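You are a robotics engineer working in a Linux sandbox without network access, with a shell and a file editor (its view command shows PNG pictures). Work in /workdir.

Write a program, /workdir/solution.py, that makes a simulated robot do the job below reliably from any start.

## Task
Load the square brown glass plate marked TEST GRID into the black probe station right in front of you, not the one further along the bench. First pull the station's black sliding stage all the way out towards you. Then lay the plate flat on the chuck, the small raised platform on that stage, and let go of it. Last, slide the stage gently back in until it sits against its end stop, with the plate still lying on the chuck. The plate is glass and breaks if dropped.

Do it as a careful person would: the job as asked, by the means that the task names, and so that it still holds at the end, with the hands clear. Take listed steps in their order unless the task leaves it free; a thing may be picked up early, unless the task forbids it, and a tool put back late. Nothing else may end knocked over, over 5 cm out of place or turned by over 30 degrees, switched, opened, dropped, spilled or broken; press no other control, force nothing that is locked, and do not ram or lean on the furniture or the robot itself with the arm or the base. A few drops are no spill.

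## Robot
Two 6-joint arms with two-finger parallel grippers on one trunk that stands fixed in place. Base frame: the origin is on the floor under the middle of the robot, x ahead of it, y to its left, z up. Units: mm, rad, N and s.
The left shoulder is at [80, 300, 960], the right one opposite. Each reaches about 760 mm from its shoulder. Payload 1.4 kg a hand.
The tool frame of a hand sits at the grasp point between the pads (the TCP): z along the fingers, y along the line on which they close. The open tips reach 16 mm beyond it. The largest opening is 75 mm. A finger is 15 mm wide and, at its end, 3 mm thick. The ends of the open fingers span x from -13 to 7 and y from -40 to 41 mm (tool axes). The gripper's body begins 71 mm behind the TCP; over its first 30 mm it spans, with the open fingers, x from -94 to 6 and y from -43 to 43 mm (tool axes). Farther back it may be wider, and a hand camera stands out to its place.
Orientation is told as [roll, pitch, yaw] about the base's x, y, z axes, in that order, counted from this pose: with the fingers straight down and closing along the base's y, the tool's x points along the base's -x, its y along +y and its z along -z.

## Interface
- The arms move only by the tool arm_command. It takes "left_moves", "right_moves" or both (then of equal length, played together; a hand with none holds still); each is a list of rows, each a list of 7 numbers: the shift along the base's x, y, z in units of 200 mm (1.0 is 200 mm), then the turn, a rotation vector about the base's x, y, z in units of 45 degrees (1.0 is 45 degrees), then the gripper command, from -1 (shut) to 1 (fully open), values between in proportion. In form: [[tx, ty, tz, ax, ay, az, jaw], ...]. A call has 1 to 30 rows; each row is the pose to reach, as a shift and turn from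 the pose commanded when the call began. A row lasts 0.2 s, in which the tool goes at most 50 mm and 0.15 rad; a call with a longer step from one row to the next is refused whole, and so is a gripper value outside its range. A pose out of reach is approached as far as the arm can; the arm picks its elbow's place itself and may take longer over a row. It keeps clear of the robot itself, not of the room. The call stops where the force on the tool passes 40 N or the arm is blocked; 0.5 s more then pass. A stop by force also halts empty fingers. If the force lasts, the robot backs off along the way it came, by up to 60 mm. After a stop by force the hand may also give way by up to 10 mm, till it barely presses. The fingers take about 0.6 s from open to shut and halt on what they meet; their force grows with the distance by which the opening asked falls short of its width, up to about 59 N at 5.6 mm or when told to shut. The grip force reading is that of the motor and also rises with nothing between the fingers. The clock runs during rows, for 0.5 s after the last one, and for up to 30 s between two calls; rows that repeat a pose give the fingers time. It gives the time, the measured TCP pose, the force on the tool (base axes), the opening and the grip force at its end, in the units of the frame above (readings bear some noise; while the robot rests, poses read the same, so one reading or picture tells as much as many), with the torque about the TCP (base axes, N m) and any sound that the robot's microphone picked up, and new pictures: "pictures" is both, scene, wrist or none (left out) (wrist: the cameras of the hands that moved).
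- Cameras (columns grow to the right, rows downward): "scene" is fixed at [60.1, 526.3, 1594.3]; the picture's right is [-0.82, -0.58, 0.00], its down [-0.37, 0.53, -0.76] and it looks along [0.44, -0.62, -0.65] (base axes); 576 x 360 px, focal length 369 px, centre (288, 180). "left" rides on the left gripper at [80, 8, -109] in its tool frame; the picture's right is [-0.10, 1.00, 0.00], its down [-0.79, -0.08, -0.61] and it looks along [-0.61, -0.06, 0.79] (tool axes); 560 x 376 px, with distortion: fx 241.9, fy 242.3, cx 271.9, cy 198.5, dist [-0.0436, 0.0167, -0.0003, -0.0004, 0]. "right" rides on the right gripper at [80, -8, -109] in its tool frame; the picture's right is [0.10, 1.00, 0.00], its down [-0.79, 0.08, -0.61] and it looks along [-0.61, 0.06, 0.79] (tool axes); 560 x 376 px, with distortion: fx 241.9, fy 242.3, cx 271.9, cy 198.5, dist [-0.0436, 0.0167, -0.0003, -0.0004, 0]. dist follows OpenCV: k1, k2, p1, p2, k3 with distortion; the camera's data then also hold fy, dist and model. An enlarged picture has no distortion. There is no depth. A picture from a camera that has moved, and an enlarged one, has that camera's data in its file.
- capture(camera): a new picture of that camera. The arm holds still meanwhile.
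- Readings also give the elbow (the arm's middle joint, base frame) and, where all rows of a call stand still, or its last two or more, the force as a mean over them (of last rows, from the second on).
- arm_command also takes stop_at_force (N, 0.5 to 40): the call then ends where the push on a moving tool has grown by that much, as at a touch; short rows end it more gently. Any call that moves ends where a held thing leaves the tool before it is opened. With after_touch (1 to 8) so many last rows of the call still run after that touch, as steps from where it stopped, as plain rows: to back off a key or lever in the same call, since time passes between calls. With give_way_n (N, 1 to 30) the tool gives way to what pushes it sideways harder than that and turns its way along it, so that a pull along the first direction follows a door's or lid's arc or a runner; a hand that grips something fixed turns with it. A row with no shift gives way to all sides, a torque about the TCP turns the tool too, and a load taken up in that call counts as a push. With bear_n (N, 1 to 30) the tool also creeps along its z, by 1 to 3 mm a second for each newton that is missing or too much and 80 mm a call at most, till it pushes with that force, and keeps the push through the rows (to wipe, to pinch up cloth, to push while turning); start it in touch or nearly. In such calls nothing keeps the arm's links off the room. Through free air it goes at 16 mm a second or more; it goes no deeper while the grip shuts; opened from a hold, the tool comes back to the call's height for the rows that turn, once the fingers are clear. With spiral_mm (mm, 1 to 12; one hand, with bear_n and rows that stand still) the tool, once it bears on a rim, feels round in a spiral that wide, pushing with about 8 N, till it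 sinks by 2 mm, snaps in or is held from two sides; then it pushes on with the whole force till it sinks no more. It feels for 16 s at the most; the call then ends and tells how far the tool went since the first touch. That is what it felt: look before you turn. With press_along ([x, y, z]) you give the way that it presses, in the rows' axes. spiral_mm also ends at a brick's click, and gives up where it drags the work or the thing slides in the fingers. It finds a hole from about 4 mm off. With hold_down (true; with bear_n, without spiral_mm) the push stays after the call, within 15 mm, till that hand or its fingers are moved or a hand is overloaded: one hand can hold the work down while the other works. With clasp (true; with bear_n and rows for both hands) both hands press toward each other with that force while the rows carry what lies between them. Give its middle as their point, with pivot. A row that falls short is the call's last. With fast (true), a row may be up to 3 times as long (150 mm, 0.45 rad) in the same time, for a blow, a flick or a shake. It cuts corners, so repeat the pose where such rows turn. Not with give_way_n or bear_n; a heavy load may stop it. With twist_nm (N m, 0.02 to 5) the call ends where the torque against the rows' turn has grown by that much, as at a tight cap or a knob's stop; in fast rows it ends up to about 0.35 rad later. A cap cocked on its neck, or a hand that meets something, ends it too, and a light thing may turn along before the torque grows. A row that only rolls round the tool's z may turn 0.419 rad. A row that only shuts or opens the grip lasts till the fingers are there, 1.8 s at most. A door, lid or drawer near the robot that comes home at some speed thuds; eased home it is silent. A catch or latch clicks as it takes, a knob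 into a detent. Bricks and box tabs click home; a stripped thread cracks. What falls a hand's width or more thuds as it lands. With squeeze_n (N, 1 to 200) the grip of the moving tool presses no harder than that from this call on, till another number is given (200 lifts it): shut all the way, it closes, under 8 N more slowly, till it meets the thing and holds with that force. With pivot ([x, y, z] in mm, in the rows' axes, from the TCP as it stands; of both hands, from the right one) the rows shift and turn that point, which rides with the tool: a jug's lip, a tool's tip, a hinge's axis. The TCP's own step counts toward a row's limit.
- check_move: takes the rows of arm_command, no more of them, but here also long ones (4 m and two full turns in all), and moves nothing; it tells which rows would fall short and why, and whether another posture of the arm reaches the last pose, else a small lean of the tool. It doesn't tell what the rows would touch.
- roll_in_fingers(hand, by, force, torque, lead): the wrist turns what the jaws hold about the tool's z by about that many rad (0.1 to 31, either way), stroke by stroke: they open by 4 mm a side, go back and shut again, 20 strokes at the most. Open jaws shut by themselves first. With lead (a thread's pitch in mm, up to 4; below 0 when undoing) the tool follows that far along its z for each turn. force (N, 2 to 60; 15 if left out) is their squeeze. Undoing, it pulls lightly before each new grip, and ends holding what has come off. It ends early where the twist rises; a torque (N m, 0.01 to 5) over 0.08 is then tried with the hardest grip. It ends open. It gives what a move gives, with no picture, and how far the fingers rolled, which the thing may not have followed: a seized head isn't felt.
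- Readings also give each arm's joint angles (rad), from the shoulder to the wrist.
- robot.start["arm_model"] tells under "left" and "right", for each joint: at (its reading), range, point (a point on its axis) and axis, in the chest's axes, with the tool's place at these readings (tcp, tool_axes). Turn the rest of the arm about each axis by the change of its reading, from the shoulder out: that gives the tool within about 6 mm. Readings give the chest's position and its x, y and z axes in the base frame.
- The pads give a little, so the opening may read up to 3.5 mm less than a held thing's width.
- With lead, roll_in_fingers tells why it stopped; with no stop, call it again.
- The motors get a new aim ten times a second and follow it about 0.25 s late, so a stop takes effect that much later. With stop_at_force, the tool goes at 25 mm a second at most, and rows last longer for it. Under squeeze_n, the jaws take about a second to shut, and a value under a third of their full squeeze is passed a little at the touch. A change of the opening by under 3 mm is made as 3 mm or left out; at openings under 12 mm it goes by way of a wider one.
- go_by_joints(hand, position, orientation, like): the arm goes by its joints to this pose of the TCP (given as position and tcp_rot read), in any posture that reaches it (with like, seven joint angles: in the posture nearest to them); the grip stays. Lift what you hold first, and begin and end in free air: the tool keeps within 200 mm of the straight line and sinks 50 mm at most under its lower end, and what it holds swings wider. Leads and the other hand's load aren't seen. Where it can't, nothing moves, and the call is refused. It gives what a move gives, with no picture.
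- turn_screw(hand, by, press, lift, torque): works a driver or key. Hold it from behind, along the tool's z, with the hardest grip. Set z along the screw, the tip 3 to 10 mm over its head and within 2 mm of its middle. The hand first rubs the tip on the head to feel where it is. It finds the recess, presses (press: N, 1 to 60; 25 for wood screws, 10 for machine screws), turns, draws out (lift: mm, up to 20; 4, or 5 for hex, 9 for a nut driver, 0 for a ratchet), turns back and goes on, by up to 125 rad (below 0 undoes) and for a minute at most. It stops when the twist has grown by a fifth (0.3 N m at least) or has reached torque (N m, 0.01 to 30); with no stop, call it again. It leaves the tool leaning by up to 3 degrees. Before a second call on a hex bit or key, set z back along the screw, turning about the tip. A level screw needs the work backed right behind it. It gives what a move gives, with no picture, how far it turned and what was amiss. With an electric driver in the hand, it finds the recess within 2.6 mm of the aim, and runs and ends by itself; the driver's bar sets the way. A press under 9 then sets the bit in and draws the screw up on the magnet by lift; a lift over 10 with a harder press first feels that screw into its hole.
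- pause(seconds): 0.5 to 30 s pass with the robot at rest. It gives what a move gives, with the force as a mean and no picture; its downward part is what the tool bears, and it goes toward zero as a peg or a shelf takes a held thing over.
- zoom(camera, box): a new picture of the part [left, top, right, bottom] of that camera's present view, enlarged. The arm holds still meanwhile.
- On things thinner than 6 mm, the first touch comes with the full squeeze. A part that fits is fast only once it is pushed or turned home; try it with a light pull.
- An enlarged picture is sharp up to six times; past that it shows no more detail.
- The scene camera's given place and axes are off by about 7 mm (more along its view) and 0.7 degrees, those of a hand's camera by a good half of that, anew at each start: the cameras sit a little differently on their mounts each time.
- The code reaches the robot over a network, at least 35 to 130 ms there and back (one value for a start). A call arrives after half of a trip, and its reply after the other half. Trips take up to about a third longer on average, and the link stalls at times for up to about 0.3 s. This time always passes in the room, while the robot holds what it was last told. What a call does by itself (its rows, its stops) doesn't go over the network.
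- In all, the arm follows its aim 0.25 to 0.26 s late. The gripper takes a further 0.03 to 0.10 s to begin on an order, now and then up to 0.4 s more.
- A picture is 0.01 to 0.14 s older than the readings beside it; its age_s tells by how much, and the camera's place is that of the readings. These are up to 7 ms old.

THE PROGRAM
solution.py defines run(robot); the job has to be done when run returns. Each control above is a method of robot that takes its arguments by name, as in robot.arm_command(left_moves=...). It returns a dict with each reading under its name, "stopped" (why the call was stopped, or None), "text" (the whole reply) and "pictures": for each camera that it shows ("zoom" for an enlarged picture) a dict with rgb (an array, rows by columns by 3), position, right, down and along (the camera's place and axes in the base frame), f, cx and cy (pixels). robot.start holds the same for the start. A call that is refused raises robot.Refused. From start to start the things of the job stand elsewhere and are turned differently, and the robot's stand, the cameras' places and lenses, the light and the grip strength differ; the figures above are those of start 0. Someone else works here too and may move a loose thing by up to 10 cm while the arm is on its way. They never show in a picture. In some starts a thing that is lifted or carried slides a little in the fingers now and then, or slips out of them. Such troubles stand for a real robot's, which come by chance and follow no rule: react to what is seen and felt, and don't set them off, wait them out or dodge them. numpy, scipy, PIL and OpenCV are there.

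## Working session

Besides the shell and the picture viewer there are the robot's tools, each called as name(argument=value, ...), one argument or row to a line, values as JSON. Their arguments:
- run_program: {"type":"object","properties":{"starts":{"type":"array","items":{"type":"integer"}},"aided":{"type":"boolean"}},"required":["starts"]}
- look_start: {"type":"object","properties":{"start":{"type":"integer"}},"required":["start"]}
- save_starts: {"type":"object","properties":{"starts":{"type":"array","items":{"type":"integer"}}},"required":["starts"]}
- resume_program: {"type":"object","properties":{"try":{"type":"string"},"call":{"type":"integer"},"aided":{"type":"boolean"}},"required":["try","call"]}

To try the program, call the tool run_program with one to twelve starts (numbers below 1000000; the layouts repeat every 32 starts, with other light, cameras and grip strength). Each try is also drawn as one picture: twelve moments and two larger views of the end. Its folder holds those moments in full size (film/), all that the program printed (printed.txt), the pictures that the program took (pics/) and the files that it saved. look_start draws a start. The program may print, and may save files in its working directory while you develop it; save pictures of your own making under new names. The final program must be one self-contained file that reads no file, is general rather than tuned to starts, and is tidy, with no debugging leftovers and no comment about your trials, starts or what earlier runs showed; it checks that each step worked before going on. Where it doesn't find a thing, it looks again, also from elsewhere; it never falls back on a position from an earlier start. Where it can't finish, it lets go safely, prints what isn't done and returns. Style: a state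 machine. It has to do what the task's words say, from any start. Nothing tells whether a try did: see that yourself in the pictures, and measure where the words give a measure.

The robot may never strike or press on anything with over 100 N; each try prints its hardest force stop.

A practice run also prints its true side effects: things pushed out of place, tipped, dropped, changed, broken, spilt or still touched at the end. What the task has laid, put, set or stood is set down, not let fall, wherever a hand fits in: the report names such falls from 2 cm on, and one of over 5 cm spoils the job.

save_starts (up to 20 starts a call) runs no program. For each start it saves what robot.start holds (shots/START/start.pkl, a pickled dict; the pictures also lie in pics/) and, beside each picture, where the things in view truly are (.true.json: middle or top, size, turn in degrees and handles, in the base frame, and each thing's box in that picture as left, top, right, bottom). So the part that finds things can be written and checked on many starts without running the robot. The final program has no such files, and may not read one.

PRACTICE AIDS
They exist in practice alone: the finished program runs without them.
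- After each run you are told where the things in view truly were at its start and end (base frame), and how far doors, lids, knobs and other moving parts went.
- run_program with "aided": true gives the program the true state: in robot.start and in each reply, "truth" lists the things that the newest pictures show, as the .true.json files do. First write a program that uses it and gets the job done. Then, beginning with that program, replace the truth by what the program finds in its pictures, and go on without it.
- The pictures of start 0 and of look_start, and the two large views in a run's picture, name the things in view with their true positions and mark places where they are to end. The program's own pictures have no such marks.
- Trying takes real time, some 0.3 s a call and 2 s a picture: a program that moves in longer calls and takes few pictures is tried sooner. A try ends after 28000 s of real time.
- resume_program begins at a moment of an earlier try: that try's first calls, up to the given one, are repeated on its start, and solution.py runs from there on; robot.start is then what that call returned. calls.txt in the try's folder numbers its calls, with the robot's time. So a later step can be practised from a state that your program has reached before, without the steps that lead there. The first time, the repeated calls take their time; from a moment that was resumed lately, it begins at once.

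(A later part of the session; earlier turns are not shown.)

View /workdir/runs/019_start20/film.png

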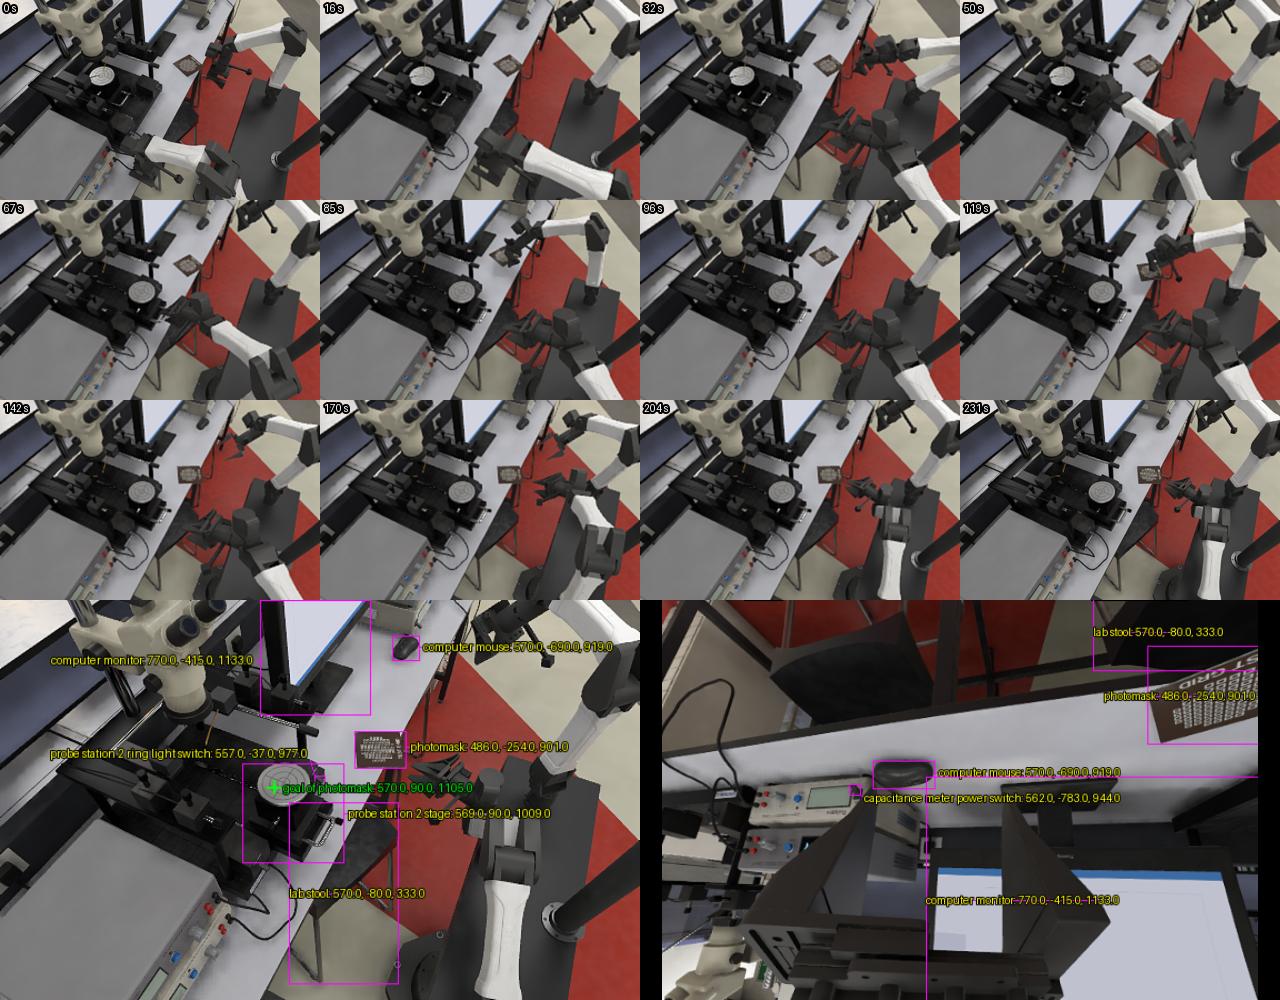

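```bash
cd /workdir; ls; cat mk.sh; wc -l src/*.py; cat src/a_geom.py
```

```text
D.pkl
aik.py
dbg.py
dr.py
e1.py
e2.py
e3.py
e4.py
e5.py
ed.py
kin.py
lib0.py
mk.sh
mont.py
off.py
pics
rect.py
runs
shots
sm.py
solution.py
src
start0
t1.py
t10.py
t11.py
t12.py
t13.py
t14.py
t15.py
t16.py
t17.py
t18.py
t19.py
t2.py
t20.py
t21.py
t22.py
t23.py
t24.py
t25.py
t26.py
t27.py
t28.py
t29.py
t3.py
t30.py
t4.py
t5.py
t6.py
t7.py
t7b.py
t8.py
t9.py
tab.py
v
vis.py
vw.py
#!/bin/sh
cd /workdir; if [ "$1" = final ]; then cat src/[abcd]_*.py > solution.py; else cat src/[abcd]_*.py dbg.py > solution.py; fi; python3 -c "import solution"
  221 src/a_geom.py
  277 src/b_vision.py
  264 src/c_robot.py
  481 src/d_job.py
 1243 total
"""Load the TEST GRID plate into the probe station.

The grid printed on the plate serves as a target that shows how far each arm's
readings are off. With that known, the left hand pulls the stage out, the right
hand slides a corner of the plate over the bench's edge, and the left hand takes
the plate by that corner, lays it on the chuck and eases the stage home.

Units are mm, rad and N, except where degrees are named.
"""
from collections import Counter
from itertools import product

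import cv2
import numpy as np
from scipy.optimize import least_squares, minimize
from scipy.spatial import cKDTree
from scipy.spatial.transform import Rotation
from scipy.special import erf

STEPS = ('pull the stage out', 'lay the plate on the chuck', 'slide the stage home')
MOST_VISITS = 14
MOST_FAILURES = 4

UP = np.array([0.0, 0.0, 1.0])

# The plate. Its frame lies in the middle of the top face, the text towards -y.
PLATE_SIDE = 127.0
PLATE_THICK = 2.0
PLATE_REACH = PLATE_SIDE / np.sqrt(2)
GRID_PITCH = 9.2
GRID_SHIFT = np.array([0.0, 3.5])
GRID_CELLS = {(i, j) for i in range(10) for j in range(10) if np.hypot(i - 4.5, j - 4.5) < 5}

# The station. Its frame lies in the middle of the chuck's top with the stage
# home, x pointing into the station.
CHUCK_RADIUS = 52.0
CHUCK_RINGS = (12.5, 27.0, 41.5)
CHUCK_HEIGHT = 205.0
STAGE_TRAVEL = 190.0
SPARE_REACH = 24.0
HANDLE = np.array([-99.0, 12.0, -103.0])
STATION_BASE = ([-190, -185, -210], [250, 185, -155])
STATION_PARTS = (STATION_BASE,
                 ([-190, -155, -160], [250, 150, -95]),     # switch boxes
                 ([-226, -137, -145], [-190, 137, -110]),   # switch levers
                 ([-195, -190, -95], [250, 190, 100]),      # posts, platen and lift lever
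                 ([-300, -85, -150], [-100, 75, 0]))        # the stage, pulled out

# The robot.
FULL_OPENING = 75.0
TIP_LENGTH = 16.0
FINGERTIP = np.array([7.0, 0.0, TIP_LENGTH])
ROW_TIME = 0.2
ROW_UNITS = np.array([200.0] * 3 + [np.pi / 4] * 3)

# Likely errors: a camera's shift and turn, then for an arm the offsets of its joints.
SCENE_SPREAD = [6.0] * 3 + [0.008] * 3
ARM_SPREAD = [4.0] * 3 + [0.006] * 3 + [0.012] * 3 + [0.04, 0.04, 0.06]
SIGHTING_NOISE = np.array([1.5] * 3 + [0.003] * 3)

# Where to search: middle and half widths.
BENCH_AREA = (np.array([600.0, -280.0, 902.0]), (190, 290))
STATION_AREA = (np.array([785.0, 40.0]), (150, 200))

# The room is free before this x. Parked hands: the TCP's place and the hand's angles.
FREE_BEFORE = 440.0
PARKED = dict(left=([340, 200, 1130], (-10, 25, 90)), right=([330, -520, 1080], (-20, 55, 0)))

# Viewpoints in front of the bench: the TCP's place, the hand's roll in degrees,
# and how far above the thing to aim.
RIGHT_ON_BENCH = (([400, -300, 1090], 0, 0), ([400, -330, 1070], 70, 0), ([400, -400, 1040], 20, 0),
                  ([370, -280, 1010], -20, 0), ([400, -200, 1040], -70, 0))
LEFT_ON_BENCH = (([380, -30, 1080], -45, 0), ([370, -60, 1070], 10, 0), ([400, -40, 1040], 80, 0),
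                 ([330, -130, 1020], 90, 0))
RIGHT_ON_GRIP = (([370, -340, 1040], 135, 0), ([360, -380, 1020], 90, 0), ([360, -380, 1020], 0, 0))
LEFT_ON_CHUCK = (([420, 120, 1330], 90, 180), ([410, 100, 1240], 90, 100), ([430, 30, 1270], 90, 160))
RIGHT_ON_CHUCK = (([400, -50, 1330], -90, 180), ([430, -100, 1330], -90, 180), ([380, -100, 1330], 90, 120))

# How the plate is offered at the bench's edge and taken.
OFFER_DEPTH = 28.0
OFFER_SPAN = (-250.0, -215.0)
OFFER_HEADING = np.radians(-22)
GRIP_DEPTH = 29.0
PRESS_DEPTH = 20.0
PRESS_STYLES = ((72.0, (52, 46), 0), (0.0, (52,), 0), (0.0, (36,), 90))     # opening, dips, roll
STROKE_POSES = 9
SLIDE_PER_TURN = 220.0
TURN_LEEWAY = np.radians(7)

# How the plate is carried and laid down.
LANE = 115.0
HOVER = 65.0
PLACING_HEADING = np.radians(-40)
RELEASE_OPENING = 38.0


class Trouble(Exception):
    """A step did not work."""


# ---------------------------------------------------------------- geometry

def pose(position, axes=np.eye(3)):
    T = np.eye(4)
    T[:3, :3], T[:3, 3] = axes, position
    return T


def carry(T, points):
    return np.asarray(points, float) @ T[:3, :3].T + T[:3, 3]


def relative(T, points):
    return carry(np.linalg.inv(T), points)


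def turn(vector):
    return cv2.Rodrigues(np.asarray(vector, float))[0]


def level_pose(position, yaw):
    return pose(position, turn(UP * yaw))


def levelled(T):
    return level_pose(T[:3, 3], yaw_of(T[:3, 0]))


def yaw_of(vector):
    return np.arctan2(vector[1], vector[0])


def tilt_of(T):
    return np.arccos(min(T[2, 2], 1.0))


def heading(yaw):
    return np.array([np.cos(yaw), np.sin(yaw), 0.0])


def flat(xy):
    return np.concatenate([xy, np.zeros_like(xy[..., :1])], -1)


def circle(middle, radius):
    return middle + [radius * heading(k * np.pi / 4) for k in range(8)]


def wrap(angle, period=2 * np.pi):
    return (angle + period / 2) % period - period / 2


def shifted(T, by):
    return pose(T[:3, 3] + by, T[:3, :3])


def backed(T, by):
    """A tool pose drawn back along its fingers."""
    return shifted(T, -by * T[:3, 2])


def raised(T, by):
    """A tool pose lifted, and drawn back a little to spare the arm's reach."""
    return shifted(T, by * (UP - 0.3 * heading(yaw_of(T[:3, 2]))))


def difference(A, B):
    """Shift and turn, in the base's axes, that lead from pose B to pose A."""
    return np.r_[A[:3, 3] - B[:3, 3], Rotation.from_matrix(A[:3, :3] @ B[:3, :3].T).as_rotvec()]


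def apart(A, B):
    return np.linalg.norm(A[:2, 3] - B[:2, 3])


def stepped(T, step):
    return pose(T[:3, 3] + step[:3], turn(step[3:]) @ T[:3, :3])


def hand_axes(yaw, dip, roll):
    """Tool axes from degrees: the fingers' heading, their dip below level, and a
    roll that is 0 with the camera underneath and 90 with the camera on the left."""
    lean = Rotation.from_euler('ZYX', [yaw, dip, roll], degrees=True).as_matrix()
    return lean @ np.array([[0.0, 0, 1], [0, 1, 0], [-1, 0, 0]])


def hand_outline(opening):
    """Points along the edges of the fingers, the gripper's body and the camera, in the tool's frame."""
    points = []
    for side, (tip_x, root_x) in product((-1, 1), ((7, 6), (-13, -80))):
        root = [root_x, side * (opening / 2 + 25), -60]
        points += [np.linspace([tip_x, side * (opening / 2 + 3), TIP_LENGTH], root, 8),
                   np.linspace([root_x, side * 45, -71], [root_x * 1.2, side * 45, -101], 3)]
    camera = list(product((60, 100), (-30, 20), (-100, -135)))
    return np.vstack(points + [camera])


def clearance(points, boxes):
    return min(np.linalg.norm(np.clip(points, low, high) - points, axis=1).min() for low, high in boxes)


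def plate_outline(plate):
    corners = circle(np.zeros(3), PLATE_REACH)[1::2]
    return carry(plate, np.linspace(corners, np.roll(corners, 1, axis=0), 8).reshape(-1, 3))


def same_edge(A, B):
    offset = np.linalg.inv(A) @ B
    return abs(offset[0, 3]) < 12 and abs(yaw_of(offset[:3, 0])) < 0.06


def diagonal_near(plate, yaw):
    """The heading of the plate's diagonal that lies nearest to this one."""
    return yaw + wrap(yaw_of(plate[:3, 0]) + np.pi / 4 - yaw, np.pi / 2)


def lies_on_chuck(plate, chuck):
    offset = relative(chuck, plate[:3, 3])
    return np.linalg.norm(offset[:2]) < CHUCK_RADIUS / 2 and abs(offset[2]) < 12 and tilt_of(plate) < 0.04
```

```bash
cd /workdir; cat src/c_robot.py
```

```text
# --------------------------------------------------------- cameras and arms

class Camera:
    """A camera whose given pose is off by a shift and a turn: errors[:6]."""

    def __init__(self, robot, name, spread):
        self.robot, self.name = robot, name
        self.spread, self.errors = np.array(spread), np.zeros(len(spread))
        self.lens = robot.start['pictures'][name]

    def joints(self):
        return None

    def camera_pose(self, view, errors):
        return view.given @ pose(errors[:3], turn(errors[3:6]))

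    def current(self):
        """The camera as it stands, for aiming; it takes no new picture."""
        return View(self.lens, self)

    def capture(self):
        return View(self.robot.capture(camera=self.name)['pictures'][self.name], self)

    def zoom(self, points, margin):
        """An enlarged picture of these points, or None where they are out of view."""
        view = self.current()
        pixels = view.project(points)
        depth = np.linalg.norm(np.mean(points, axis=0) - view.pose[:3, 3])
        pad = margin * view.focal[0] / depth
        size = view.gray.shape[::-1]
        low, high = np.clip(pixels.min(0) - pad, 0, size), np.clip(pixels.max(0) + pad, 0, size)
        if (high - low).min() < 12:
            return None
        box = [int(v) for v in np.r_[low, high]]
        return View(self.robot.zoom(camera=self.name, box=box)['pictures']['zoom'], self)


class Arm(Camera):
    """An arm and the camera on it. Poses passed in and out are true ones: the
    offsets of the joints' readings (errors[6:]) are allowed for in here."""

    def __init__(self, robot, name, readings):
        super().__init__(robot, name, ARM_SPREAD)
        self.readings = readings
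        model = robot.start['arm_model'][name]
        chest = pose(robot.start['chest position'], np.array(robot.start['chest axes']).T)
        self.real = [k for k, axis in enumerate(model['axis']) if any(axis)]
        self.zero = np.array(model['at'])[self.real]
        self.limits = np.array(model['range'])[self.real]
        self.pivots = carry(chest, model['point'])[self.real]
        axes = np.array(model['axis'])[self.real] @ chest[:3, :3].T
        self.axes = axes / np.linalg.norm(axes, axis=1, keepdims=True)
        tool_axes = Rotation.from_matrix(np.array(model['tool_axes']).T).as_matrix()
        self.tool = chest @ pose(model['tcp'], tool_axes)
        self.aim = self.read_pose()
        self.mount = np.linalg.inv(self.aim) @ View(self.lens, self).given
        self.opening = FULL_OPENING

    def reading(self, what):
        return np.array(self.readings[self.name + '_' + what])

    def joints(self):
        return self.reading('joint angles')[self.real]

    def read_pose(self):
        lean = Rotation.from_euler('xyz', self.reading('tcp_rot')).as_matrix()
        return pose(self.reading('position'), lean @ np.diag([-1.0, 1, -1]))

    def chain(self, joints):
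        """The tool's pose at these joint angles, and the joints' pivots and axes."""
        T, pivots, axes = np.eye(4), [], []
        for pivot, axis, angle in zip(self.pivots, self.axes, joints - self.zero):
            pivots.append(carry(T, pivot))
            axes.append(T[:3, :3] @ axis)
            R = turn(axis * angle)
            T = T @ pose(pivot - R @ pivot, R)
        return T @ self.tool, np.array(pivots), np.array(axes)

    def correction(self, joints, errors):
        return self.chain(joints + errors[6:])[0] @ np.linalg.inv(self.chain(joints)[0])

    def camera_pose(self, view, errors):
        return self.correction(view.joints, errors) @ super().camera_pose(view, errors)

    def current(self):
        view = super().current()
        view.given = self.read_pose() @ self.mount
        return view

    @property
    def pose(self):
        return self.correction(self.joints(), self.errors) @ self.read_pose()

    def solve(self, target, joints):
        """True joint angles for the target, sought from the given ones, or None."""
        for _ in range(40):
            T, pivots, axes = self.chain(joints)
            miss = difference(target, T) * [1, 1, 1, 200, 200, 200]
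            if np.linalg.norm(miss) < 0.02:
                return joints
            J = np.vstack([np.cross(axes, T[:3, 3] - pivots).T, 200 * axes.T])
            step = np.linalg.solve(J.T @ J + 4 * np.eye(6), J.T @ miss)
            joints = joints + step / max(1, abs(step).max() / 0.3)
            joints = np.clip(joints, *(self.limits + self.errors[6:, None]).T)
        return None

    def room(self, joints):
        """How far the nearest joint is from its end."""
        if joints is None:
            return -1.0
        read = joints - self.errors[6:]
        return min((read - self.limits[:, 0]).min(), (self.limits[:, 1] - read).min())

    def room_at(self, target):
        joints = self.solve(target, self.zero)
        return self.room(self.solve(target, self.joints()) if joints is None else joints)

    def reaches(self, *targets):
        return all(self.room_at(target) > 0.05 for target in targets)

    def aimed_joints(self):
        joints = self.solve(self.aim, self.joints())
        return (self.joints() if joints is None else joints) + self.errors[6:]

    def plan(self, targets, speed=180.0, spin=0.55):
        """Aims, one a row, along straight lines through the targets; None if out of reach."""
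        joints = self.aimed_joints()
        here, aims = self.chain(joints)[0], []
        for target in targets:
            way = difference(target, here)
            seconds = max(np.linalg.norm(way[:3]) / speed, np.linalg.norm(way[3:]) / spin)
            rows = max(1, int(np.ceil(seconds / ROW_TIME)))
            for row in range(1, rows + 1):
                joints = self.solve(stepped(here, way * row / rows), joints)
                if joints is None:
                    return None
                aims.append(self.chain(joints - self.errors[6:])[0])
            here = target
        return aims

    def play(self, aims):
        """Sends the aims as rows; raises Trouble where the robot stops early."""
        jaw = 2 * self.opening / FULL_OPENING - 1
        for first in range(0, len(aims), 30):
            batch = aims[first:first + 30]
            rows = [[float(v) for v in difference(aim, self.aim) / ROW_UNITS] + [jaw] for aim in batch]
            reply = self.robot.arm_command(**{self.name + '_moves': rows})
            self.readings.update(reply)
            stop = reply['stopped'] or next((key for key in reply if 'out of reach' in key), None)
            self.aim = self.read_pose() if stop else batch[-1]
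            if stop:
                raise Trouble('the %s hand was stopped: %s' % (self.name, stop))

    def move(self, *targets, speed=180.0, spin=0.55):
        aims = self.plan(targets, speed, spin)
        if aims is None:
            raise Trouble('the %s hand cannot reach its next pose' % self.name)
        self.play(aims)

    def follow(self, *targets, speed=60.0, spin=0.4):
        """Like move, but the aim keeps its present lead on the tool, and so its push."""
        lead = difference(self.chain(self.aimed_joints())[0], self.pose)
        self.move(*[stepped(target, lead) for target in targets], speed=speed, spin=spin)

    def nudge(self, shift, speed=60.0):
        self.follow(shifted(self.pose, shift), speed=speed)

    def settle(self, target, within=1.5, lean=0.008):
        """Works against the joints' friction till the tool is at the target."""
        for _ in range(6):
            miss = difference(target, self.pose)
            if np.linalg.norm(miss[:3]) < within and np.linalg.norm(miss[3:]) < lean:
                break
            self.follow(target)

    def creep(self, way, step, stall, free, most):
        """Steps along the way till two steps take the tool less than `stall` mm; tells whether
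        that happened. A stall within the first `free` mm is put down to the joints' friction."""
        start, gone = self.pose[:3, 3], [0.0]
        while gone[-1] < most and len(gone) * step < most + 30:
            self.nudge(way * step, speed=10.0)
            gone.append((self.pose[:3, 3] - start) @ way)
            if len(gone) > 2 and gone[-1] > free and gone[-1] - gone[-3] < stall:
                return True
        return False

    def relax(self, lead=0.0):
        """Aims at the place where the tool is, so that it no longer pushes."""
        self.move(shifted(self.pose, 2 * UP + lead), speed=30.0)

    def grip(self, opening):
        self.opening = opening
        self.play([self.aim] * 3)

    def looking_at(self, point, position, roll):
        """The pose at this position that shows the point clear of the fingers (roll in degrees)."""
        sight = turn([0, -np.radians(14), 0])[:, 2]

        def miss(angles):
            axes = hand_axes(*angles, roll)
            way = point - position - axes @ self.mount[:3, 3]
            return axes @ sight - way / np.linalg.norm(way)

        return pose(position, hand_axes(*least_squares(miss, [0.0, 30.0]).x, roll))

    def go_look(self, point, viewpoint):
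        """Moves to the viewpoint, facing the point, unless that is out of reach."""
        position, roll, above = viewpoint
        target = self.looking_at(point + above * UP, np.array(position, float), roll)
        if self.plan([target]) is None:
            return False
        self.move(target)
        return True


class Calibration:
    """Errors of the arms and cameras, from sightings of the plate lying level on the bench."""

    def __init__(self, cameras):
        self.cameras = cameras
        self.sightings = []
        self.places = []

    def fit(self, places):
        """Least squares, with sighting k showing the plate at its place number places[k]."""
        def unpack(scaled):
            parts = np.split(scaled, np.cumsum([len(camera.spread) for camera in self.cameras]))
            return {camera: part * camera.spread for camera, part in zip(self.cameras, parts)}

        def misfit(scaled):
            errors = unpack(scaled)
            plates = [view.source.camera_pose(view, errors[view.source]) @ seen for view, seen in self.sightings]
            height = np.mean([plate[2, 3] for plate in plates])
            rows = []
            for place in sorted(set(places)):
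                group = [plate for plate, k in zip(plates, places) if k == place]
                middle = np.mean([plate[:3, 3] for plate in group], axis=0)
                mean = level_pose([*middle[:2], height], yaw_of(sum(plate[:3, 0] for plate in group)))
                rows += [difference(plate, mean) / SIGHTING_NOISE for plate in group]
            return np.r_[np.ravel(rows), scaled]

        start = np.concatenate([camera.errors / camera.spread for camera in self.cameras])
        fit = least_squares(misfit, start, method='lm', xtol=1e-3, ftol=1e-3)
        return dict(cost=2 * fit.cost, errors=unpack(fit.x), places=places)

    def add(self, view, in_camera):
        """Takes in a sighting. Where it fits badly, tries whether the plate was moved
        between two sightings or whether one of them is an odd one out."""
        self.sightings.append((view, in_camera))
        places = self.places + (self.places[-1:] or [0])
        best, count, new = self.fit(places), len(places), max(places) + 1
        if best['cost'] > 10 * count:
            moved = [places[:k] + [p + new for p in places[k:]] for k in range(1, count)]
            odd = [places[:k] + [new] + places[k + 1:] for k in range(1, count - 1)]
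            other = min(map(self.fit, moved + odd), key=lambda fit: fit['cost'], default=best)
            best = other if other['cost'] < best['cost'] - 45 else best
        for camera in self.cameras:
            camera.errors = best['errors'][camera]
        self.places = best['places']

    def count(self, arm):
        return sum(view.source is arm for view, _ in self.sightings)
```

```bash
cd /workdir; cat src/d_job.py
```

```text
# ----------------------------------------------------------------- the job

class Job:
    """A state machine: each state is a method that returns the next one."""

    def __init__(self, robot):
        readings = dict(robot.start)
        self.troubles = (Trouble, robot.Refused, cv2.error, ValueError)
        self.left, self.right = Arm(robot, 'left', readings), Arm(robot, 'right', readings)
        self.scene = Camera(robot, 'scene', SCENE_SPREAD)
        self.calibration = Calibration([self.left, self.right, self.scene])
        self.station = self.chuck = self.edge = self.plate = None
        self.edges_seen = {}    # the bench's edge as each viewpoint showed it
        self.held = None        # the plate's pose in the left hand
        self.laid = None        # the plate's pose on the chuck
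        self.out = 0.0          # how far the stage is out
        self.at_stop = False    # whether its last slide ended on an end stop
        self.steps_done = 0

    # Looking.

    def sight_plate(self, camera, near, yaw=None):
        """An enlarged picture of the place and the plate's pose in that camera, or None."""
        sizes = ((PLATE_REACH, 30), (70, 8)) if yaw is None else ((50, 10), (PLATE_REACH, 30))
        for radius, margin in sizes:
            view = camera.zoom(circle(near, radius), margin)
            seen = plate_in_camera(view, near, yaw) if view else None
            if seen is not None:
                return view, seen
        return None

    def measure_plate(self, camera, expected):
        sighting = self.sight_plate(camera, expected[:3, 3], yaw_of(expected[:3, 0]))
        return sighting[0].pose @ sighting[1] if sighting else None

    def measure_chuck(self, camera, expected):
        view = camera.zoom(circle(expected[:3, 3], CHUCK_RADIUS), 20)
        return chuck_pose(view, expected[:3, 3]) if view else None

    def measure_from(self, arm, viewpoints, measure, expected):
        """Tries the viewpoints in turn till the measure gives a pose; else None."""
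        for viewpoint in viewpoints:
            found = measure(arm, expected) if arm.go_look(expected[:3, 3], viewpoint) else None
            if found is not None:
                return found
        return None

    def spot_plate(self, camera):
        """Looks for the plate on the bench, first where it last lay; gives the sighting or None."""
        def places():
            if self.plate is not None:
                yield self.plate[:3, 3]
            yield from plate_candidates(camera.capture(), *BENCH_AREA)

        for near in places():
            sighting = self.sight_plate(camera, near)
            if sighting:
                self.plate = levelled(sighting[0].pose @ sighting[1])
                return sighting
        return None

    def spot_plate_from(self, arm, viewpoint):
        places = [BENCH_AREA[0]] if self.plate is None else [self.plate[:3, 3], BENCH_AREA[0]]
        return self.spot_plate(arm) if any(arm.go_look(place, viewpoint) for place in places) else None

    def learn_from(self, sighting):
        if sighting:
            self.calibration.add(*sighting)
            self.plate = levelled(sighting[0].pose @ sighting[1])

    def measure_stage(self, measure, rider):
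        """Finds how far the stage is out from a thing that rides on it, given in the
        chuck's frame; gives that thing's pose."""
        for out in sorted(np.linspace(0, STAGE_TRAVEL, 5), key=lambda out: abs(out - self.out)):
            found = self.measure_from(self.left, LEFT_ON_CHUCK, measure, self.station @ pose([-out, 0, 0]) @ rider)
            if found is not None:
                self.out = rider[0, 3] - relative(self.station, found[:3, 3])[0]
                return found
        raise Trouble('it is not to be seen where the stage stands')

    def adopt(self, plate):
        """Takes over a measure of the plate from a new posture. A small difference is the arm's
        error, which holds for the bench's edge too; a large one means that the plate was moved."""
        if plate is None or apart(plate, self.plate) > 18:
            raise Trouble('the plate is no longer where it was')
        self.edge = shifted(self.edge, difference(plate, self.plate)[:3])
        self.plate = levelled(plate)

    def check_unmoved(self, plate, within):
        now = self.measure_plate(self.right, plate)
        if now is None or apart(now, plate) > within:
            raise Trouble('the plate is no longer where it was')

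    def measure_hold(self):
        """Sees how the plate sits in the left hand."""
        expected = self.left.pose @ self.held
        plate = self.measure_plate(self.right, expected)
        if plate is None:
            plate = self.measure_from(self.right, RIGHT_ON_CHUCK, self.measure_plate, expected)
        if plate is not None:
            self.held = np.linalg.inv(self.left.pose) @ plate
        self.check_hold()

    def holds_plate(self):
        return self.held is not None and self.left.reading('finger_gap') > 0.5

    def check_hold(self):
        if not self.holds_plate():
            raise Trouble('the plate is not in the hand')

    # Moving about.

    def park(self, arm):
        position, angles = PARKED[arm.name]
        arm.move(pose(position, hand_axes(*angles)))

    def withdraw(self, arm):
        """Opens an empty hand, draws it back along its fingers and parks it."""
        arm.relax()
        arm.grip(max(arm.opening, RELEASE_OPENING))
        for _ in range(4):
            if arm.pose[0, 3] > FREE_BEFORE - 60 and arm.reaches(backed(arm.pose, 55)):
                arm.nudge(-50 * arm.pose[:3, 2])
        self.park(arm)
        arm.aim = arm.read_pose()

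    # The stage.

    def handle_grip(self):
        """The left hand's pose on the handle: as steep as its reach allows, to clear the switch boxes."""
        inward = self.station[:3, 0]
        for slope in np.radians(np.arange(32, 18, -1)):
            grip = backed(self.station @ pose(HANDLE, turn([0, slope, 0]) @ hand_axes(-12, 0, 90)), 5)
            if self.left.reaches(shifted(grip, SPARE_REACH * inward)):
                break
        return shifted(grip, -self.out * inward)

    def before_handle(self, grip):
        """The pose on the line of approach that lies clear of the station."""
        depth = relative(self.station, grip[:3, 3])[0]
        return backed(grip, np.clip(depth + 340, 45, 170))

    def slide_stage(self, direction):
        """Takes the handle and slides the stage out (-1) or in (1), creeping onto the end stop."""
        left, grip, way = self.left, self.handle_grip(), direction * self.station[:3, 0]
        remaining = self.out if direction > 0 else STAGE_TRAVEL - self.out
        left.opening, self.at_stop = 45.0, False
        left.move(self.before_handle(grip))
        left.move(backed(grip, 45), speed=110)
        left.settle(backed(grip, 45), within=2.5, lean=0.015)
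        for gap, step in ((20, 25), (0, 20)):
            left.nudge(step * grip[:3, 2])
            left.settle(backed(grip, gap), within=2.2, lean=0.015)
        left.grip(0.0)
        if not 5 < left.reading('finger_gap') < 16:
            raise Trouble('the fingers missed the handle')
        start = left.pose[:3, 3]
        try:
            left.nudge(way * max(remaining - 12, 0), speed=45)
            ahead = remaining - (left.pose[:3, 3] - start) @ way
            self.at_stop = left.creep(way, step=3.5, stall=4.0, free=ahead - 6, most=ahead + 12)
        finally:
            grip = pose(left.pose[:3, 3], grip[:3, :3])
            self.out -= (grip[:3, 3] - start) @ self.station[:3, 0]
            left.relax(lead=4 * way)
            left.grip(45.0)
        for gap in (4, 10, 18, 30):
            left.follow(backed(grip, gap))
        left.move(self.before_handle(grip), speed=110)
        if not self.at_stop:
            raise Trouble('the stage met no end stop')

    # Sliding the plate to the bench's edge.

    def corner_grip(self):
        """The left hand's pose on the plate's near corner."""
        yaw = diagonal_near(self.plate, yaw_of(self.edge[:3, 0]) + OFFER_HEADING)
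        place = self.plate[:3, 3] - (PLATE_REACH - GRIP_DEPTH + TIP_LENGTH) * heading(yaw)
        return pose(place, hand_axes(np.degrees(yaw), 0, 90))

    def by_station(self):
        """Whether the plate lies under the station's base or close to it."""
        return clearance(relative(self.station, plate_outline(self.plate)), [STATION_BASE]) < 12

    def on_offer(self):
        """Whether the plate can be taken as it lies: fingers off the bench, plate clear of the station."""
        grip = self.corner_grip()
        return (relative(self.edge, carry(grip, FINGERTIP))[0] < -8 and not self.by_station()
                and min(self.left.room_at(backed(grip, by)) for by in (-5, 90)) > 0.15)

    def offer_misses(self):
        """The shift and the turn that would lay the plate's corner over the edge.
        A plate by the station first comes straight out, past the station's feet."""
        middle, yaw = self.plate[:3, 3], yaw_of(self.edge[:3, 0]) + OFFER_HEADING
        too_deep = relative(self.edge, middle)[0] - OFFER_DEPTH
        if too_deep > 12 and self.by_station():
            return -too_deep * self.edge[:3, 0], 0.0
        goal = carry(self.edge, [OFFER_DEPTH, np.clip(middle[1], *OFFER_SPAN) - self.edge[1, 3], 0])
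        return flat((goal - middle)[:2]), yaw - diagonal_near(self.plate, yaw)

    def stroke(self, hand, opening, spare=0.0):
        """Poses that lead the plate to the edge with the fingertips on top, as far as that is safe
        with this much to spare. The plate turns only while it slides, so a short way with much
        turning takes a swerve."""
        shift, spin = self.offer_misses()
        spin = spin if opening and abs(spin) > TURN_LEEWAY else 0.0
        swerve = np.sqrt(max((SLIDE_PER_TURN * spin) ** 2 - shift @ shift, 0)) / 2 * -self.edge[:3, 1]
        middle, outline, poses = self.plate[:3, 3], hand_outline(opening), []
        tips = FINGERTIP + np.outer([1, -1], [0, opening / 2, 0])
        if abs(relative(self.plate, carry(hand, tips))).max() > PLATE_SIDE / 2 - 3 - spare:
            return poses
        for part in np.linspace(0, 1, STROKE_POSES):
            place = middle + part * shift + (1 - abs(2 * part - 1)) * swerve
            T = level_pose(place, part * spin) @ pose(-middle) @ hand
            if not (relative(self.edge, carry(T, tips))[:, 0].min() > 12 + spare
                    and clearance(relative(self.station, carry(T, outline)), STATION_PARTS) > 6 + spare
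                    and self.right.reaches(backed(T, -10 - spare))):
                break
            poses.append(T)
        return poses

    def pressing_pose(self):
        """Where to set the fingertips down, and how far apart, for a long stroke."""
        ahead, spin = yaw_of(self.edge[:3, 0]), self.offer_misses()[1]
        best = (0, None, None)
        for opening, dips, roll in PRESS_STYLES:
            for aside, beyond, dip, swing in product((0, -20, -45), (6, -12, -30, -48, -66), dips, (0, 20, -20)):
                yaw = ahead - 0.6 * spin + np.radians(swing)
                axes = hand_axes(np.degrees(yaw), dip, roll)
                touch = pose(carry(level_pose(self.plate[:3, 3], yaw), [beyond, aside, 0]) - axes @ FINGERTIP, axes)
                length = len(self.stroke(touch, opening, spare=8))
                if length > best[0] and self.right.reaches(raised(touch, 20), raised(touch, 50)):
                    best = (length, touch, opening)
                if best[0] == STROKE_POSES:
                    break
            if best[0] > 3:
                break
        if best[0] < 2:
            raise Trouble('the fingertips cannot get onto the plate')
        return best[1:]

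    def drag_plate(self):
        """With the fingertips pressed on the plate, strokes and looks in turn."""
        right = self.right
        for _ in range(7):
            poses = self.stroke(right.pose, right.opening)
            if len(poses) < 2:
                return
            right.follow(*poses[1:], speed=50, spin=0.3)
            self.plate = shifted(self.plate, 0.85 * flat(difference(right.pose, poses[0])[:2]))
            now = self.measure_plate(right, self.plate)
            if now is None:
                return
            self.plate = levelled(now)
            if relative(self.edge, self.plate[:3, 3])[0] < OFFER_DEPTH + 4 and self.on_offer():
                return

    # Carrying the plate.

    def holding_pose(self, place, above):
        """The left hand's pose that holds the plate this far above a place."""
        return shifted(place, above * UP) @ np.linalg.inv(self.held)

    def place_on_chuck(self):
        """The plate's pose on the chuck that has the hand at its placing heading."""
        yaw = yaw_of(self.station[:3, 0]) + PLACING_HEADING - yaw_of(np.linalg.inv(self.held)[:3, 2])
        return level_pose(self.chuck[:3, 3] + PLATE_THICK * UP, yaw)

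    def carry_before(self, place, above):
        """Lifts the plate and takes it along a lane in front of the bench till it faces the place."""
        def in_lane(T):
            return shifted(T, -(relative(self.edge, T[:3, 3])[0] + LANE) * self.edge[:3, 0])

        left = self.left
        left.settle(shifted(left.pose, 20 * UP), within=6, lean=0.03)
        start, end = in_lane(left.pose), in_lane(self.holding_pose(place, above))
        low, high = sorted((start, end), key=lambda T: T[2, 3])
        left.move(start, pose([*low[:2, 3], high[2, 3]], high[:3, :3]), end, speed=120, spin=0.3)

    def set_down(self, place):
        """Lowers the plate from just above the place till it rests, and lets go."""
        left = self.left
        gap = (left.pose @ self.held)[2, 3] - place[2, 3]
        if not left.creep(-UP, step=2.0, stall=1.0, free=gap - 4, most=gap + 8):
            raise Trouble('the plate does not come to rest')
        left.grip(12.0)
        self.held = None
        left.grip(RELEASE_OPENING)
        left.move(backed(left.pose, 45), speed=40)
        left.move(backed(left.pose, 70))

    # States.

    def raise_hands(self):
        self.left.move(pose([330, 280, 1000], hand_axes(0, 70, 0)))
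        self.right.move(pose([340, -300, 990], hand_axes(0, 80, 0)))
        return self.calibrate

    def calibrate(self):
        """The right camera looks both before and after the left one, in case the plate is moved meanwhile."""
        left, right = self.left, self.right
        for arm, viewpoints in ((right, RIGHT_ON_BENCH[:3]), (left, LEFT_ON_BENCH), (right, RIGHT_ON_BENCH[3:])):
            for viewpoint in viewpoints:
                self.learn_from(self.spot_plate_from(arm, viewpoint))
            self.park(arm)
            if not self.calibration.count(self.scene):
                self.learn_from(self.spot_plate(self.scene) if self.plate is None
                                else self.sight_plate(self.scene, self.plate[:3, 3]))
        if min(self.calibration.count(left), self.calibration.count(right)) < 3:
            raise Trouble('the hand cameras saw too little of the plate')
        return self.find_station

    def find_station(self):
        middle = np.r_[STATION_AREA[0], self.plate[2, 3] - PLATE_THICK + CHUCK_HEIGHT]
        for viewpoint in LEFT_ON_CHUCK:
            if self.left.go_look(middle, viewpoint):
                for near in chuck_candidates(self.left.capture(), middle, STATION_AREA[1]):
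                    chuck = self.measure_chuck(self.left, pose(near))
                    if chuck is not None and abs(chuck[2, 3] - middle[2]) < 15:
                        self.station = chuck
                        return self.pull_stage
        raise Trouble('the chuck is not to be seen')

    def pull_stage(self):
        self.slide_stage(-1)
        return self.check_pulled

    def check_pulled(self):
        self.chuck = self.measure_stage(self.measure_chuck, np.eye(4))
        if self.out < STAGE_TRAVEL - 10 or not self.at_stop:
            return self.pull_stage
        self.out, self.steps_done = STAGE_TRAVEL, 1
        self.park(self.left)
        return self.find_edge

    def find_edge(self):
        """The edge is trusted only where a second viewpoint has shown it in the same place."""
        for k, viewpoint in enumerate(RIGHT_ON_BENCH):
            if not self.spot_plate_from(self.right, viewpoint):
                continue
            on_bench = self.plate[:3, 3] - PLATE_THICK * UP
            edge = bench_edge(self.right.capture(), on_bench, yaw_of(self.station[:3, 0]))
            if edge is None:
                continue
            self.edges_seen[k] = edge
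            if sum(same_edge(edge, other) for other in self.edges_seen.values()) > 1:
                self.edge = edge
                return self.take_plate if self.on_offer() else self.slide_plate
        self.park(self.right)
        self.spot_plate(self.scene)
        raise Trouble('the plate and the edge of the bench are not to be seen')

    def slide_plate(self):
        right = self.right
        touch, right.opening = self.pressing_pose()
        hover = raised(touch, 20)
        right.move(raised(touch, 50), hover)
        right.settle(hover, within=5)
        self.adopt(self.measure_plate(right, self.plate))
        landed, ahead = shifted(hover, -20 * UP), heading(yaw_of(touch[:3, 2]))
        right.move(landed, shifted(landed, -PRESS_DEPTH * (UP + 0.55 * ahead)), speed=30)
        self.adopt(self.measure_plate(right, self.plate))
        self.drag_plate()
        right.relax()
        right.follow(raised(right.pose, 45))
        right.opening = FULL_OPENING
        return self.find_edge

    def take_plate(self):
        """The left camera sets the grip; the right one watches the plate till the fingers have shut."""
        left, right = self.left, self.right
        watched = self.measure_from(right, RIGHT_ON_GRIP, self.measure_plate, self.plate)
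        if watched is None:
            raise Trouble('the right camera gets no view of the plate')
        self.adopt(self.measure_from(left, LEFT_ON_BENCH[::-1], self.measure_plate, self.plate))
        grip = self.corner_grip()
        left.opening = 44.0
        left.move(shifted(backed(grip, 60), 50 * UP), backed(grip, 50))
        left.settle(backed(grip, 45), within=3, lean=0.01)
        self.check_unmoved(watched, 3)
        left.nudge(42 * grip[:3, 2])
        left.settle(shifted(grip, UP))
        left.grip(0.0)
        self.check_unmoved(watched, 6)
        self.held = np.linalg.inv(left.pose) @ self.plate
        self.check_hold()
        self.laid = np.linalg.inv(self.chuck) @ self.place_on_chuck()
        self.park(right)
        return self.carry_plate

    def carry_plate(self):
        self.carry_before(self.place_on_chuck(), HOVER)
        chuck = self.measure_from(self.right, RIGHT_ON_CHUCK, self.measure_chuck, self.chuck)
        self.chuck = self.chuck if chuck is None else chuck
        self.check_hold()
        self.left.move(self.holding_pose(self.place_on_chuck(), HOVER), speed=100, spin=0.3)
        return self.lay_plate

    def lay_plate(self):
        self.measure_hold()
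        for above in (40, 16, 7):
            self.left.settle(self.holding_pose(self.place_on_chuck(), above), within=above / 5)
            self.measure_hold()
        self.set_down(self.place_on_chuck())
        return self.check_laid

    def check_laid(self):
        expected = self.chuck @ self.laid
        plate = self.measure_from(self.right, RIGHT_ON_CHUCK, self.measure_plate, expected)
        self.park(self.right)
        if plate is None:
            plate = self.measure_from(self.left, LEFT_ON_CHUCK, self.measure_plate, expected)
        if plate is None:
            self.park(self.left)
            return self.find_edge
        self.laid = np.linalg.inv(self.chuck) @ plate
        if not lies_on_chuck(plate, self.chuck):
            raise Trouble('the plate does not lie flat on the chuck')
        self.steps_done = 2
        return self.push_stage

    def push_stage(self):
        self.slide_stage(1)
        return self.check_home

    def check_home(self):
        plate = self.measure_stage(self.measure_plate, self.laid)
        if self.out > 10 or not self.at_stop:
            return self.push_stage
        if not lies_on_chuck(plate, self.station):
            raise Trouble('the plate no longer lies flat on the chuck')
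        self.steps_done = 3
        self.park(self.left)
        return None

    # Running.

    def recover(self, state):
        """Gets clear after a state has failed, and tells where to go on."""
        if self.holds_plate():
            return self.carry_plate
        self.held = None
        self.withdraw(self.right)
        self.withdraw(self.left)
        return {self.pull_stage: self.check_pulled, self.push_stage: self.check_home,
                self.slide_plate: self.find_edge, self.take_plate: self.find_edge,
                self.carry_plate: self.check_laid, self.lay_plate: self.check_laid}.get(state, state)

    def give_up(self):
        """Lays a held plate back on the bench and takes the hands away."""
        if self.holds_plate():
            self.held = np.linalg.inv(self.corner_grip()) @ self.plate
            self.park(self.right)
            self.carry_before(self.plate, 35)
            self.left.move(self.holding_pose(self.plate, 35), speed=100, spin=0.3)
            self.left.settle(self.holding_pose(self.plate, 7))
            self.set_down(self.plate)
        self.withdraw(self.right)
        self.withdraw(self.left)

    def run(self):
        state, failed, visits, failures = self.raise_hands, False, Counter(), Counter()
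        while state and visits[state] < MOST_VISITS and failures[state] < MOST_FAILURES:
            visits[state] += 1
            try:
                state, failed = self.recover(state) if failed else state(), False
            except self.troubles as trouble:
                print('%s: %s' % (state.__name__, trouble))
                failures[state] += 1
                failed = True
        if state:
            try:
                self.give_up()
            except self.troubles as trouble:
                print('while letting go: %s' % trouble)
        undone = STEPS[self.steps_done:]
        print('Not done: ' + '; '.join(undone) if undone else 'Done.')


def run(robot):
    Job(robot).run()
```

```bash
cd /workdir; cat dbg.py; ls runs | tail -12; sed -n '115,135p' runs/019_start20/calls.txt | cut -c1-400
```

```text
# ---- development aids
import pickle as _pk, traceback as _tb
np.set_printoptions(precision=1, suppress=True, linewidth=200)
VIEWS = []
def note(*a):
    with open('notes.txt', 'a') as f:
        print(*a, file=f)
def _p(T):
    return None if T is None else '%s yaw %.1f tilt %s' % (T[:3, 3], np.degrees(yaw_of(T[:3, 0])), np.degrees(T[:2, 2]))
def _wrap(owner, name, after):
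    f = getattr(owner, name) if not isinstance(owner, dict) else owner[name]
    def g(*a, **k):
        try:
            o = f(*a, **k)
        except Exception as e:
            note('  !', name, repr(e)[:200]); raise
        after(o, *a, **k); return o
    g.__name__ = name
    if isinstance(owner, dict): owner[name] = g
    else: setattr(owner, name, g)
def _keep(v):
    VIEWS.append(dict(rgb=v.rgb, pose=v.pose, focal=v.focal, centre=v.centre, radial=v.radial, name=v.source.name)); return len(VIEWS) - 1
def _played(o, A, aims, **k):
    d = difference(A.aim, A.read_pose())
    note('    .', A.name[0], len(aims), 't%.0f' % A.readings['time_s'], A.pose[:3, 3], 'lag', d[:3], np.degrees(d[3:]), 'F', A.reading('ft_force'), 'gap', A.reading('finger_gap'), A.reading('finger_force'), [k for k in A.readings if 'sound' in k or 'hear' in k] and {k: A.readings.pop(k) for k in list(A.readings) if 'sound' in k or 'hear' in k} or '')
_wrap(Arm, 'play', _played)
_wrap(Camera, 'capture', lambda o, c: note('  capture', c.name, 'v%d' % _keep(o)))
_wrap(Arm, 'go_look', lambda o, A, p, v: o or note('  unreachable', A.name, v))
_wrap(Arm, 'creep', lambda o, A, *a, **k: note('  creep', o, {a: round(float(b), 1) for a, b in k.items()}))
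_G = globals()
_wrap(_G, 'plate_in_camera', lambda o, v, n, y=None: note('  plate', v.source.name, 'v%d' % _keep(v), _p(None if o is None else v.pose @ o), n if o is None else ''))
_wrap(_G, 'chuck_pose', lambda o, v, n: note('  chuck', v.source.name, 'v%d' % _keep(v), _p(o), n if o is None else ''))
_wrap(_G, 'bench_edge', lambda o, v, *n: note('  edge', _p(o)))
_wrap(Calibration, 'add', lambda o, c, *a: note('  cal %.0f' % c.fit(c.places)['cost'], c.places))
_wrap(Job, 'pressing_pose', lambda o, j: note('  press', o[0][:3, 3], o[1], 'yaw %.0f dip %.0f' % (np.degrees(yaw_of(o[0][:3, 2])), np.degrees(np.arcsin(-o[0][2, 2]))), j.offer_misses()[0], np.degrees(j.offer_misses()[1]).round(), len(j.stroke(*o))))
_wrap(Job, 'measure_hold', lambda o, j, *a: note('  held', j.held[:3, 3], 'normal', np.degrees(j.held[[0, 2], 2])))
_wrap(Job, 'handle_grip', lambda o, j, *a: note('  handle', o[:3, 3], 'dip %.0f' % np.degrees(np.arcsin(-o[2, 2]))))
for _n in [n for n in list(vars(Job))[list(vars(Job)).index('raise_hands'):] if not n.startswith('_') and n != 'run']:
    _wrap(Job, _n, lambda o, j, *a, _n=_n: note('== done', _n, 't%.0f' % j.left.readings['time_s'], 'out %.1f' % j.out, '' if j.laid is None else j.laid[:3, 3]))
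def run(robot):
    job = Job(robot)
    try:
        job.run()
    finally:
        for a in (job.left, job.right, job.scene): note('errors', a.name, a.errors[:3], np.degrees(a.errors[3:]))
        _pk.dump(dict(views=VIEWS, sightings=[(v.source.name, v.joints, v.given, s) for v, s in job.calibration.sightings], start={k: v for k, v in robot.start.items()}), open('log.pkl', 'wb'))
016_start5
016_start6
016_start7
017_start5
017_start6
017_start7
018_start18
018_start4
018_start5
018_start6
019_start20
020_start20
115 137.0 s arm_command
116 137.0 s zoom
117 137.3 s capture
118 142.4 s arm_command
119 142.5 s zoom
120 145.2 s arm_command
121 145.3 s zoom
122 147.6 s arm_command
123 148.4 s arm_command
124 149.2 s arm_command
125 150.3 s arm_command
126 154.1 s arm_command
127 154.9 s arm_command
128 156.1 s arm_command
129 159.4 s arm_command
130 161.8 s arm_command
131 161.9 s zoom
132 162.1 s capture
133 167.2 s arm_command
134 167.2 s zoom
135 170.1 s arm_command
```

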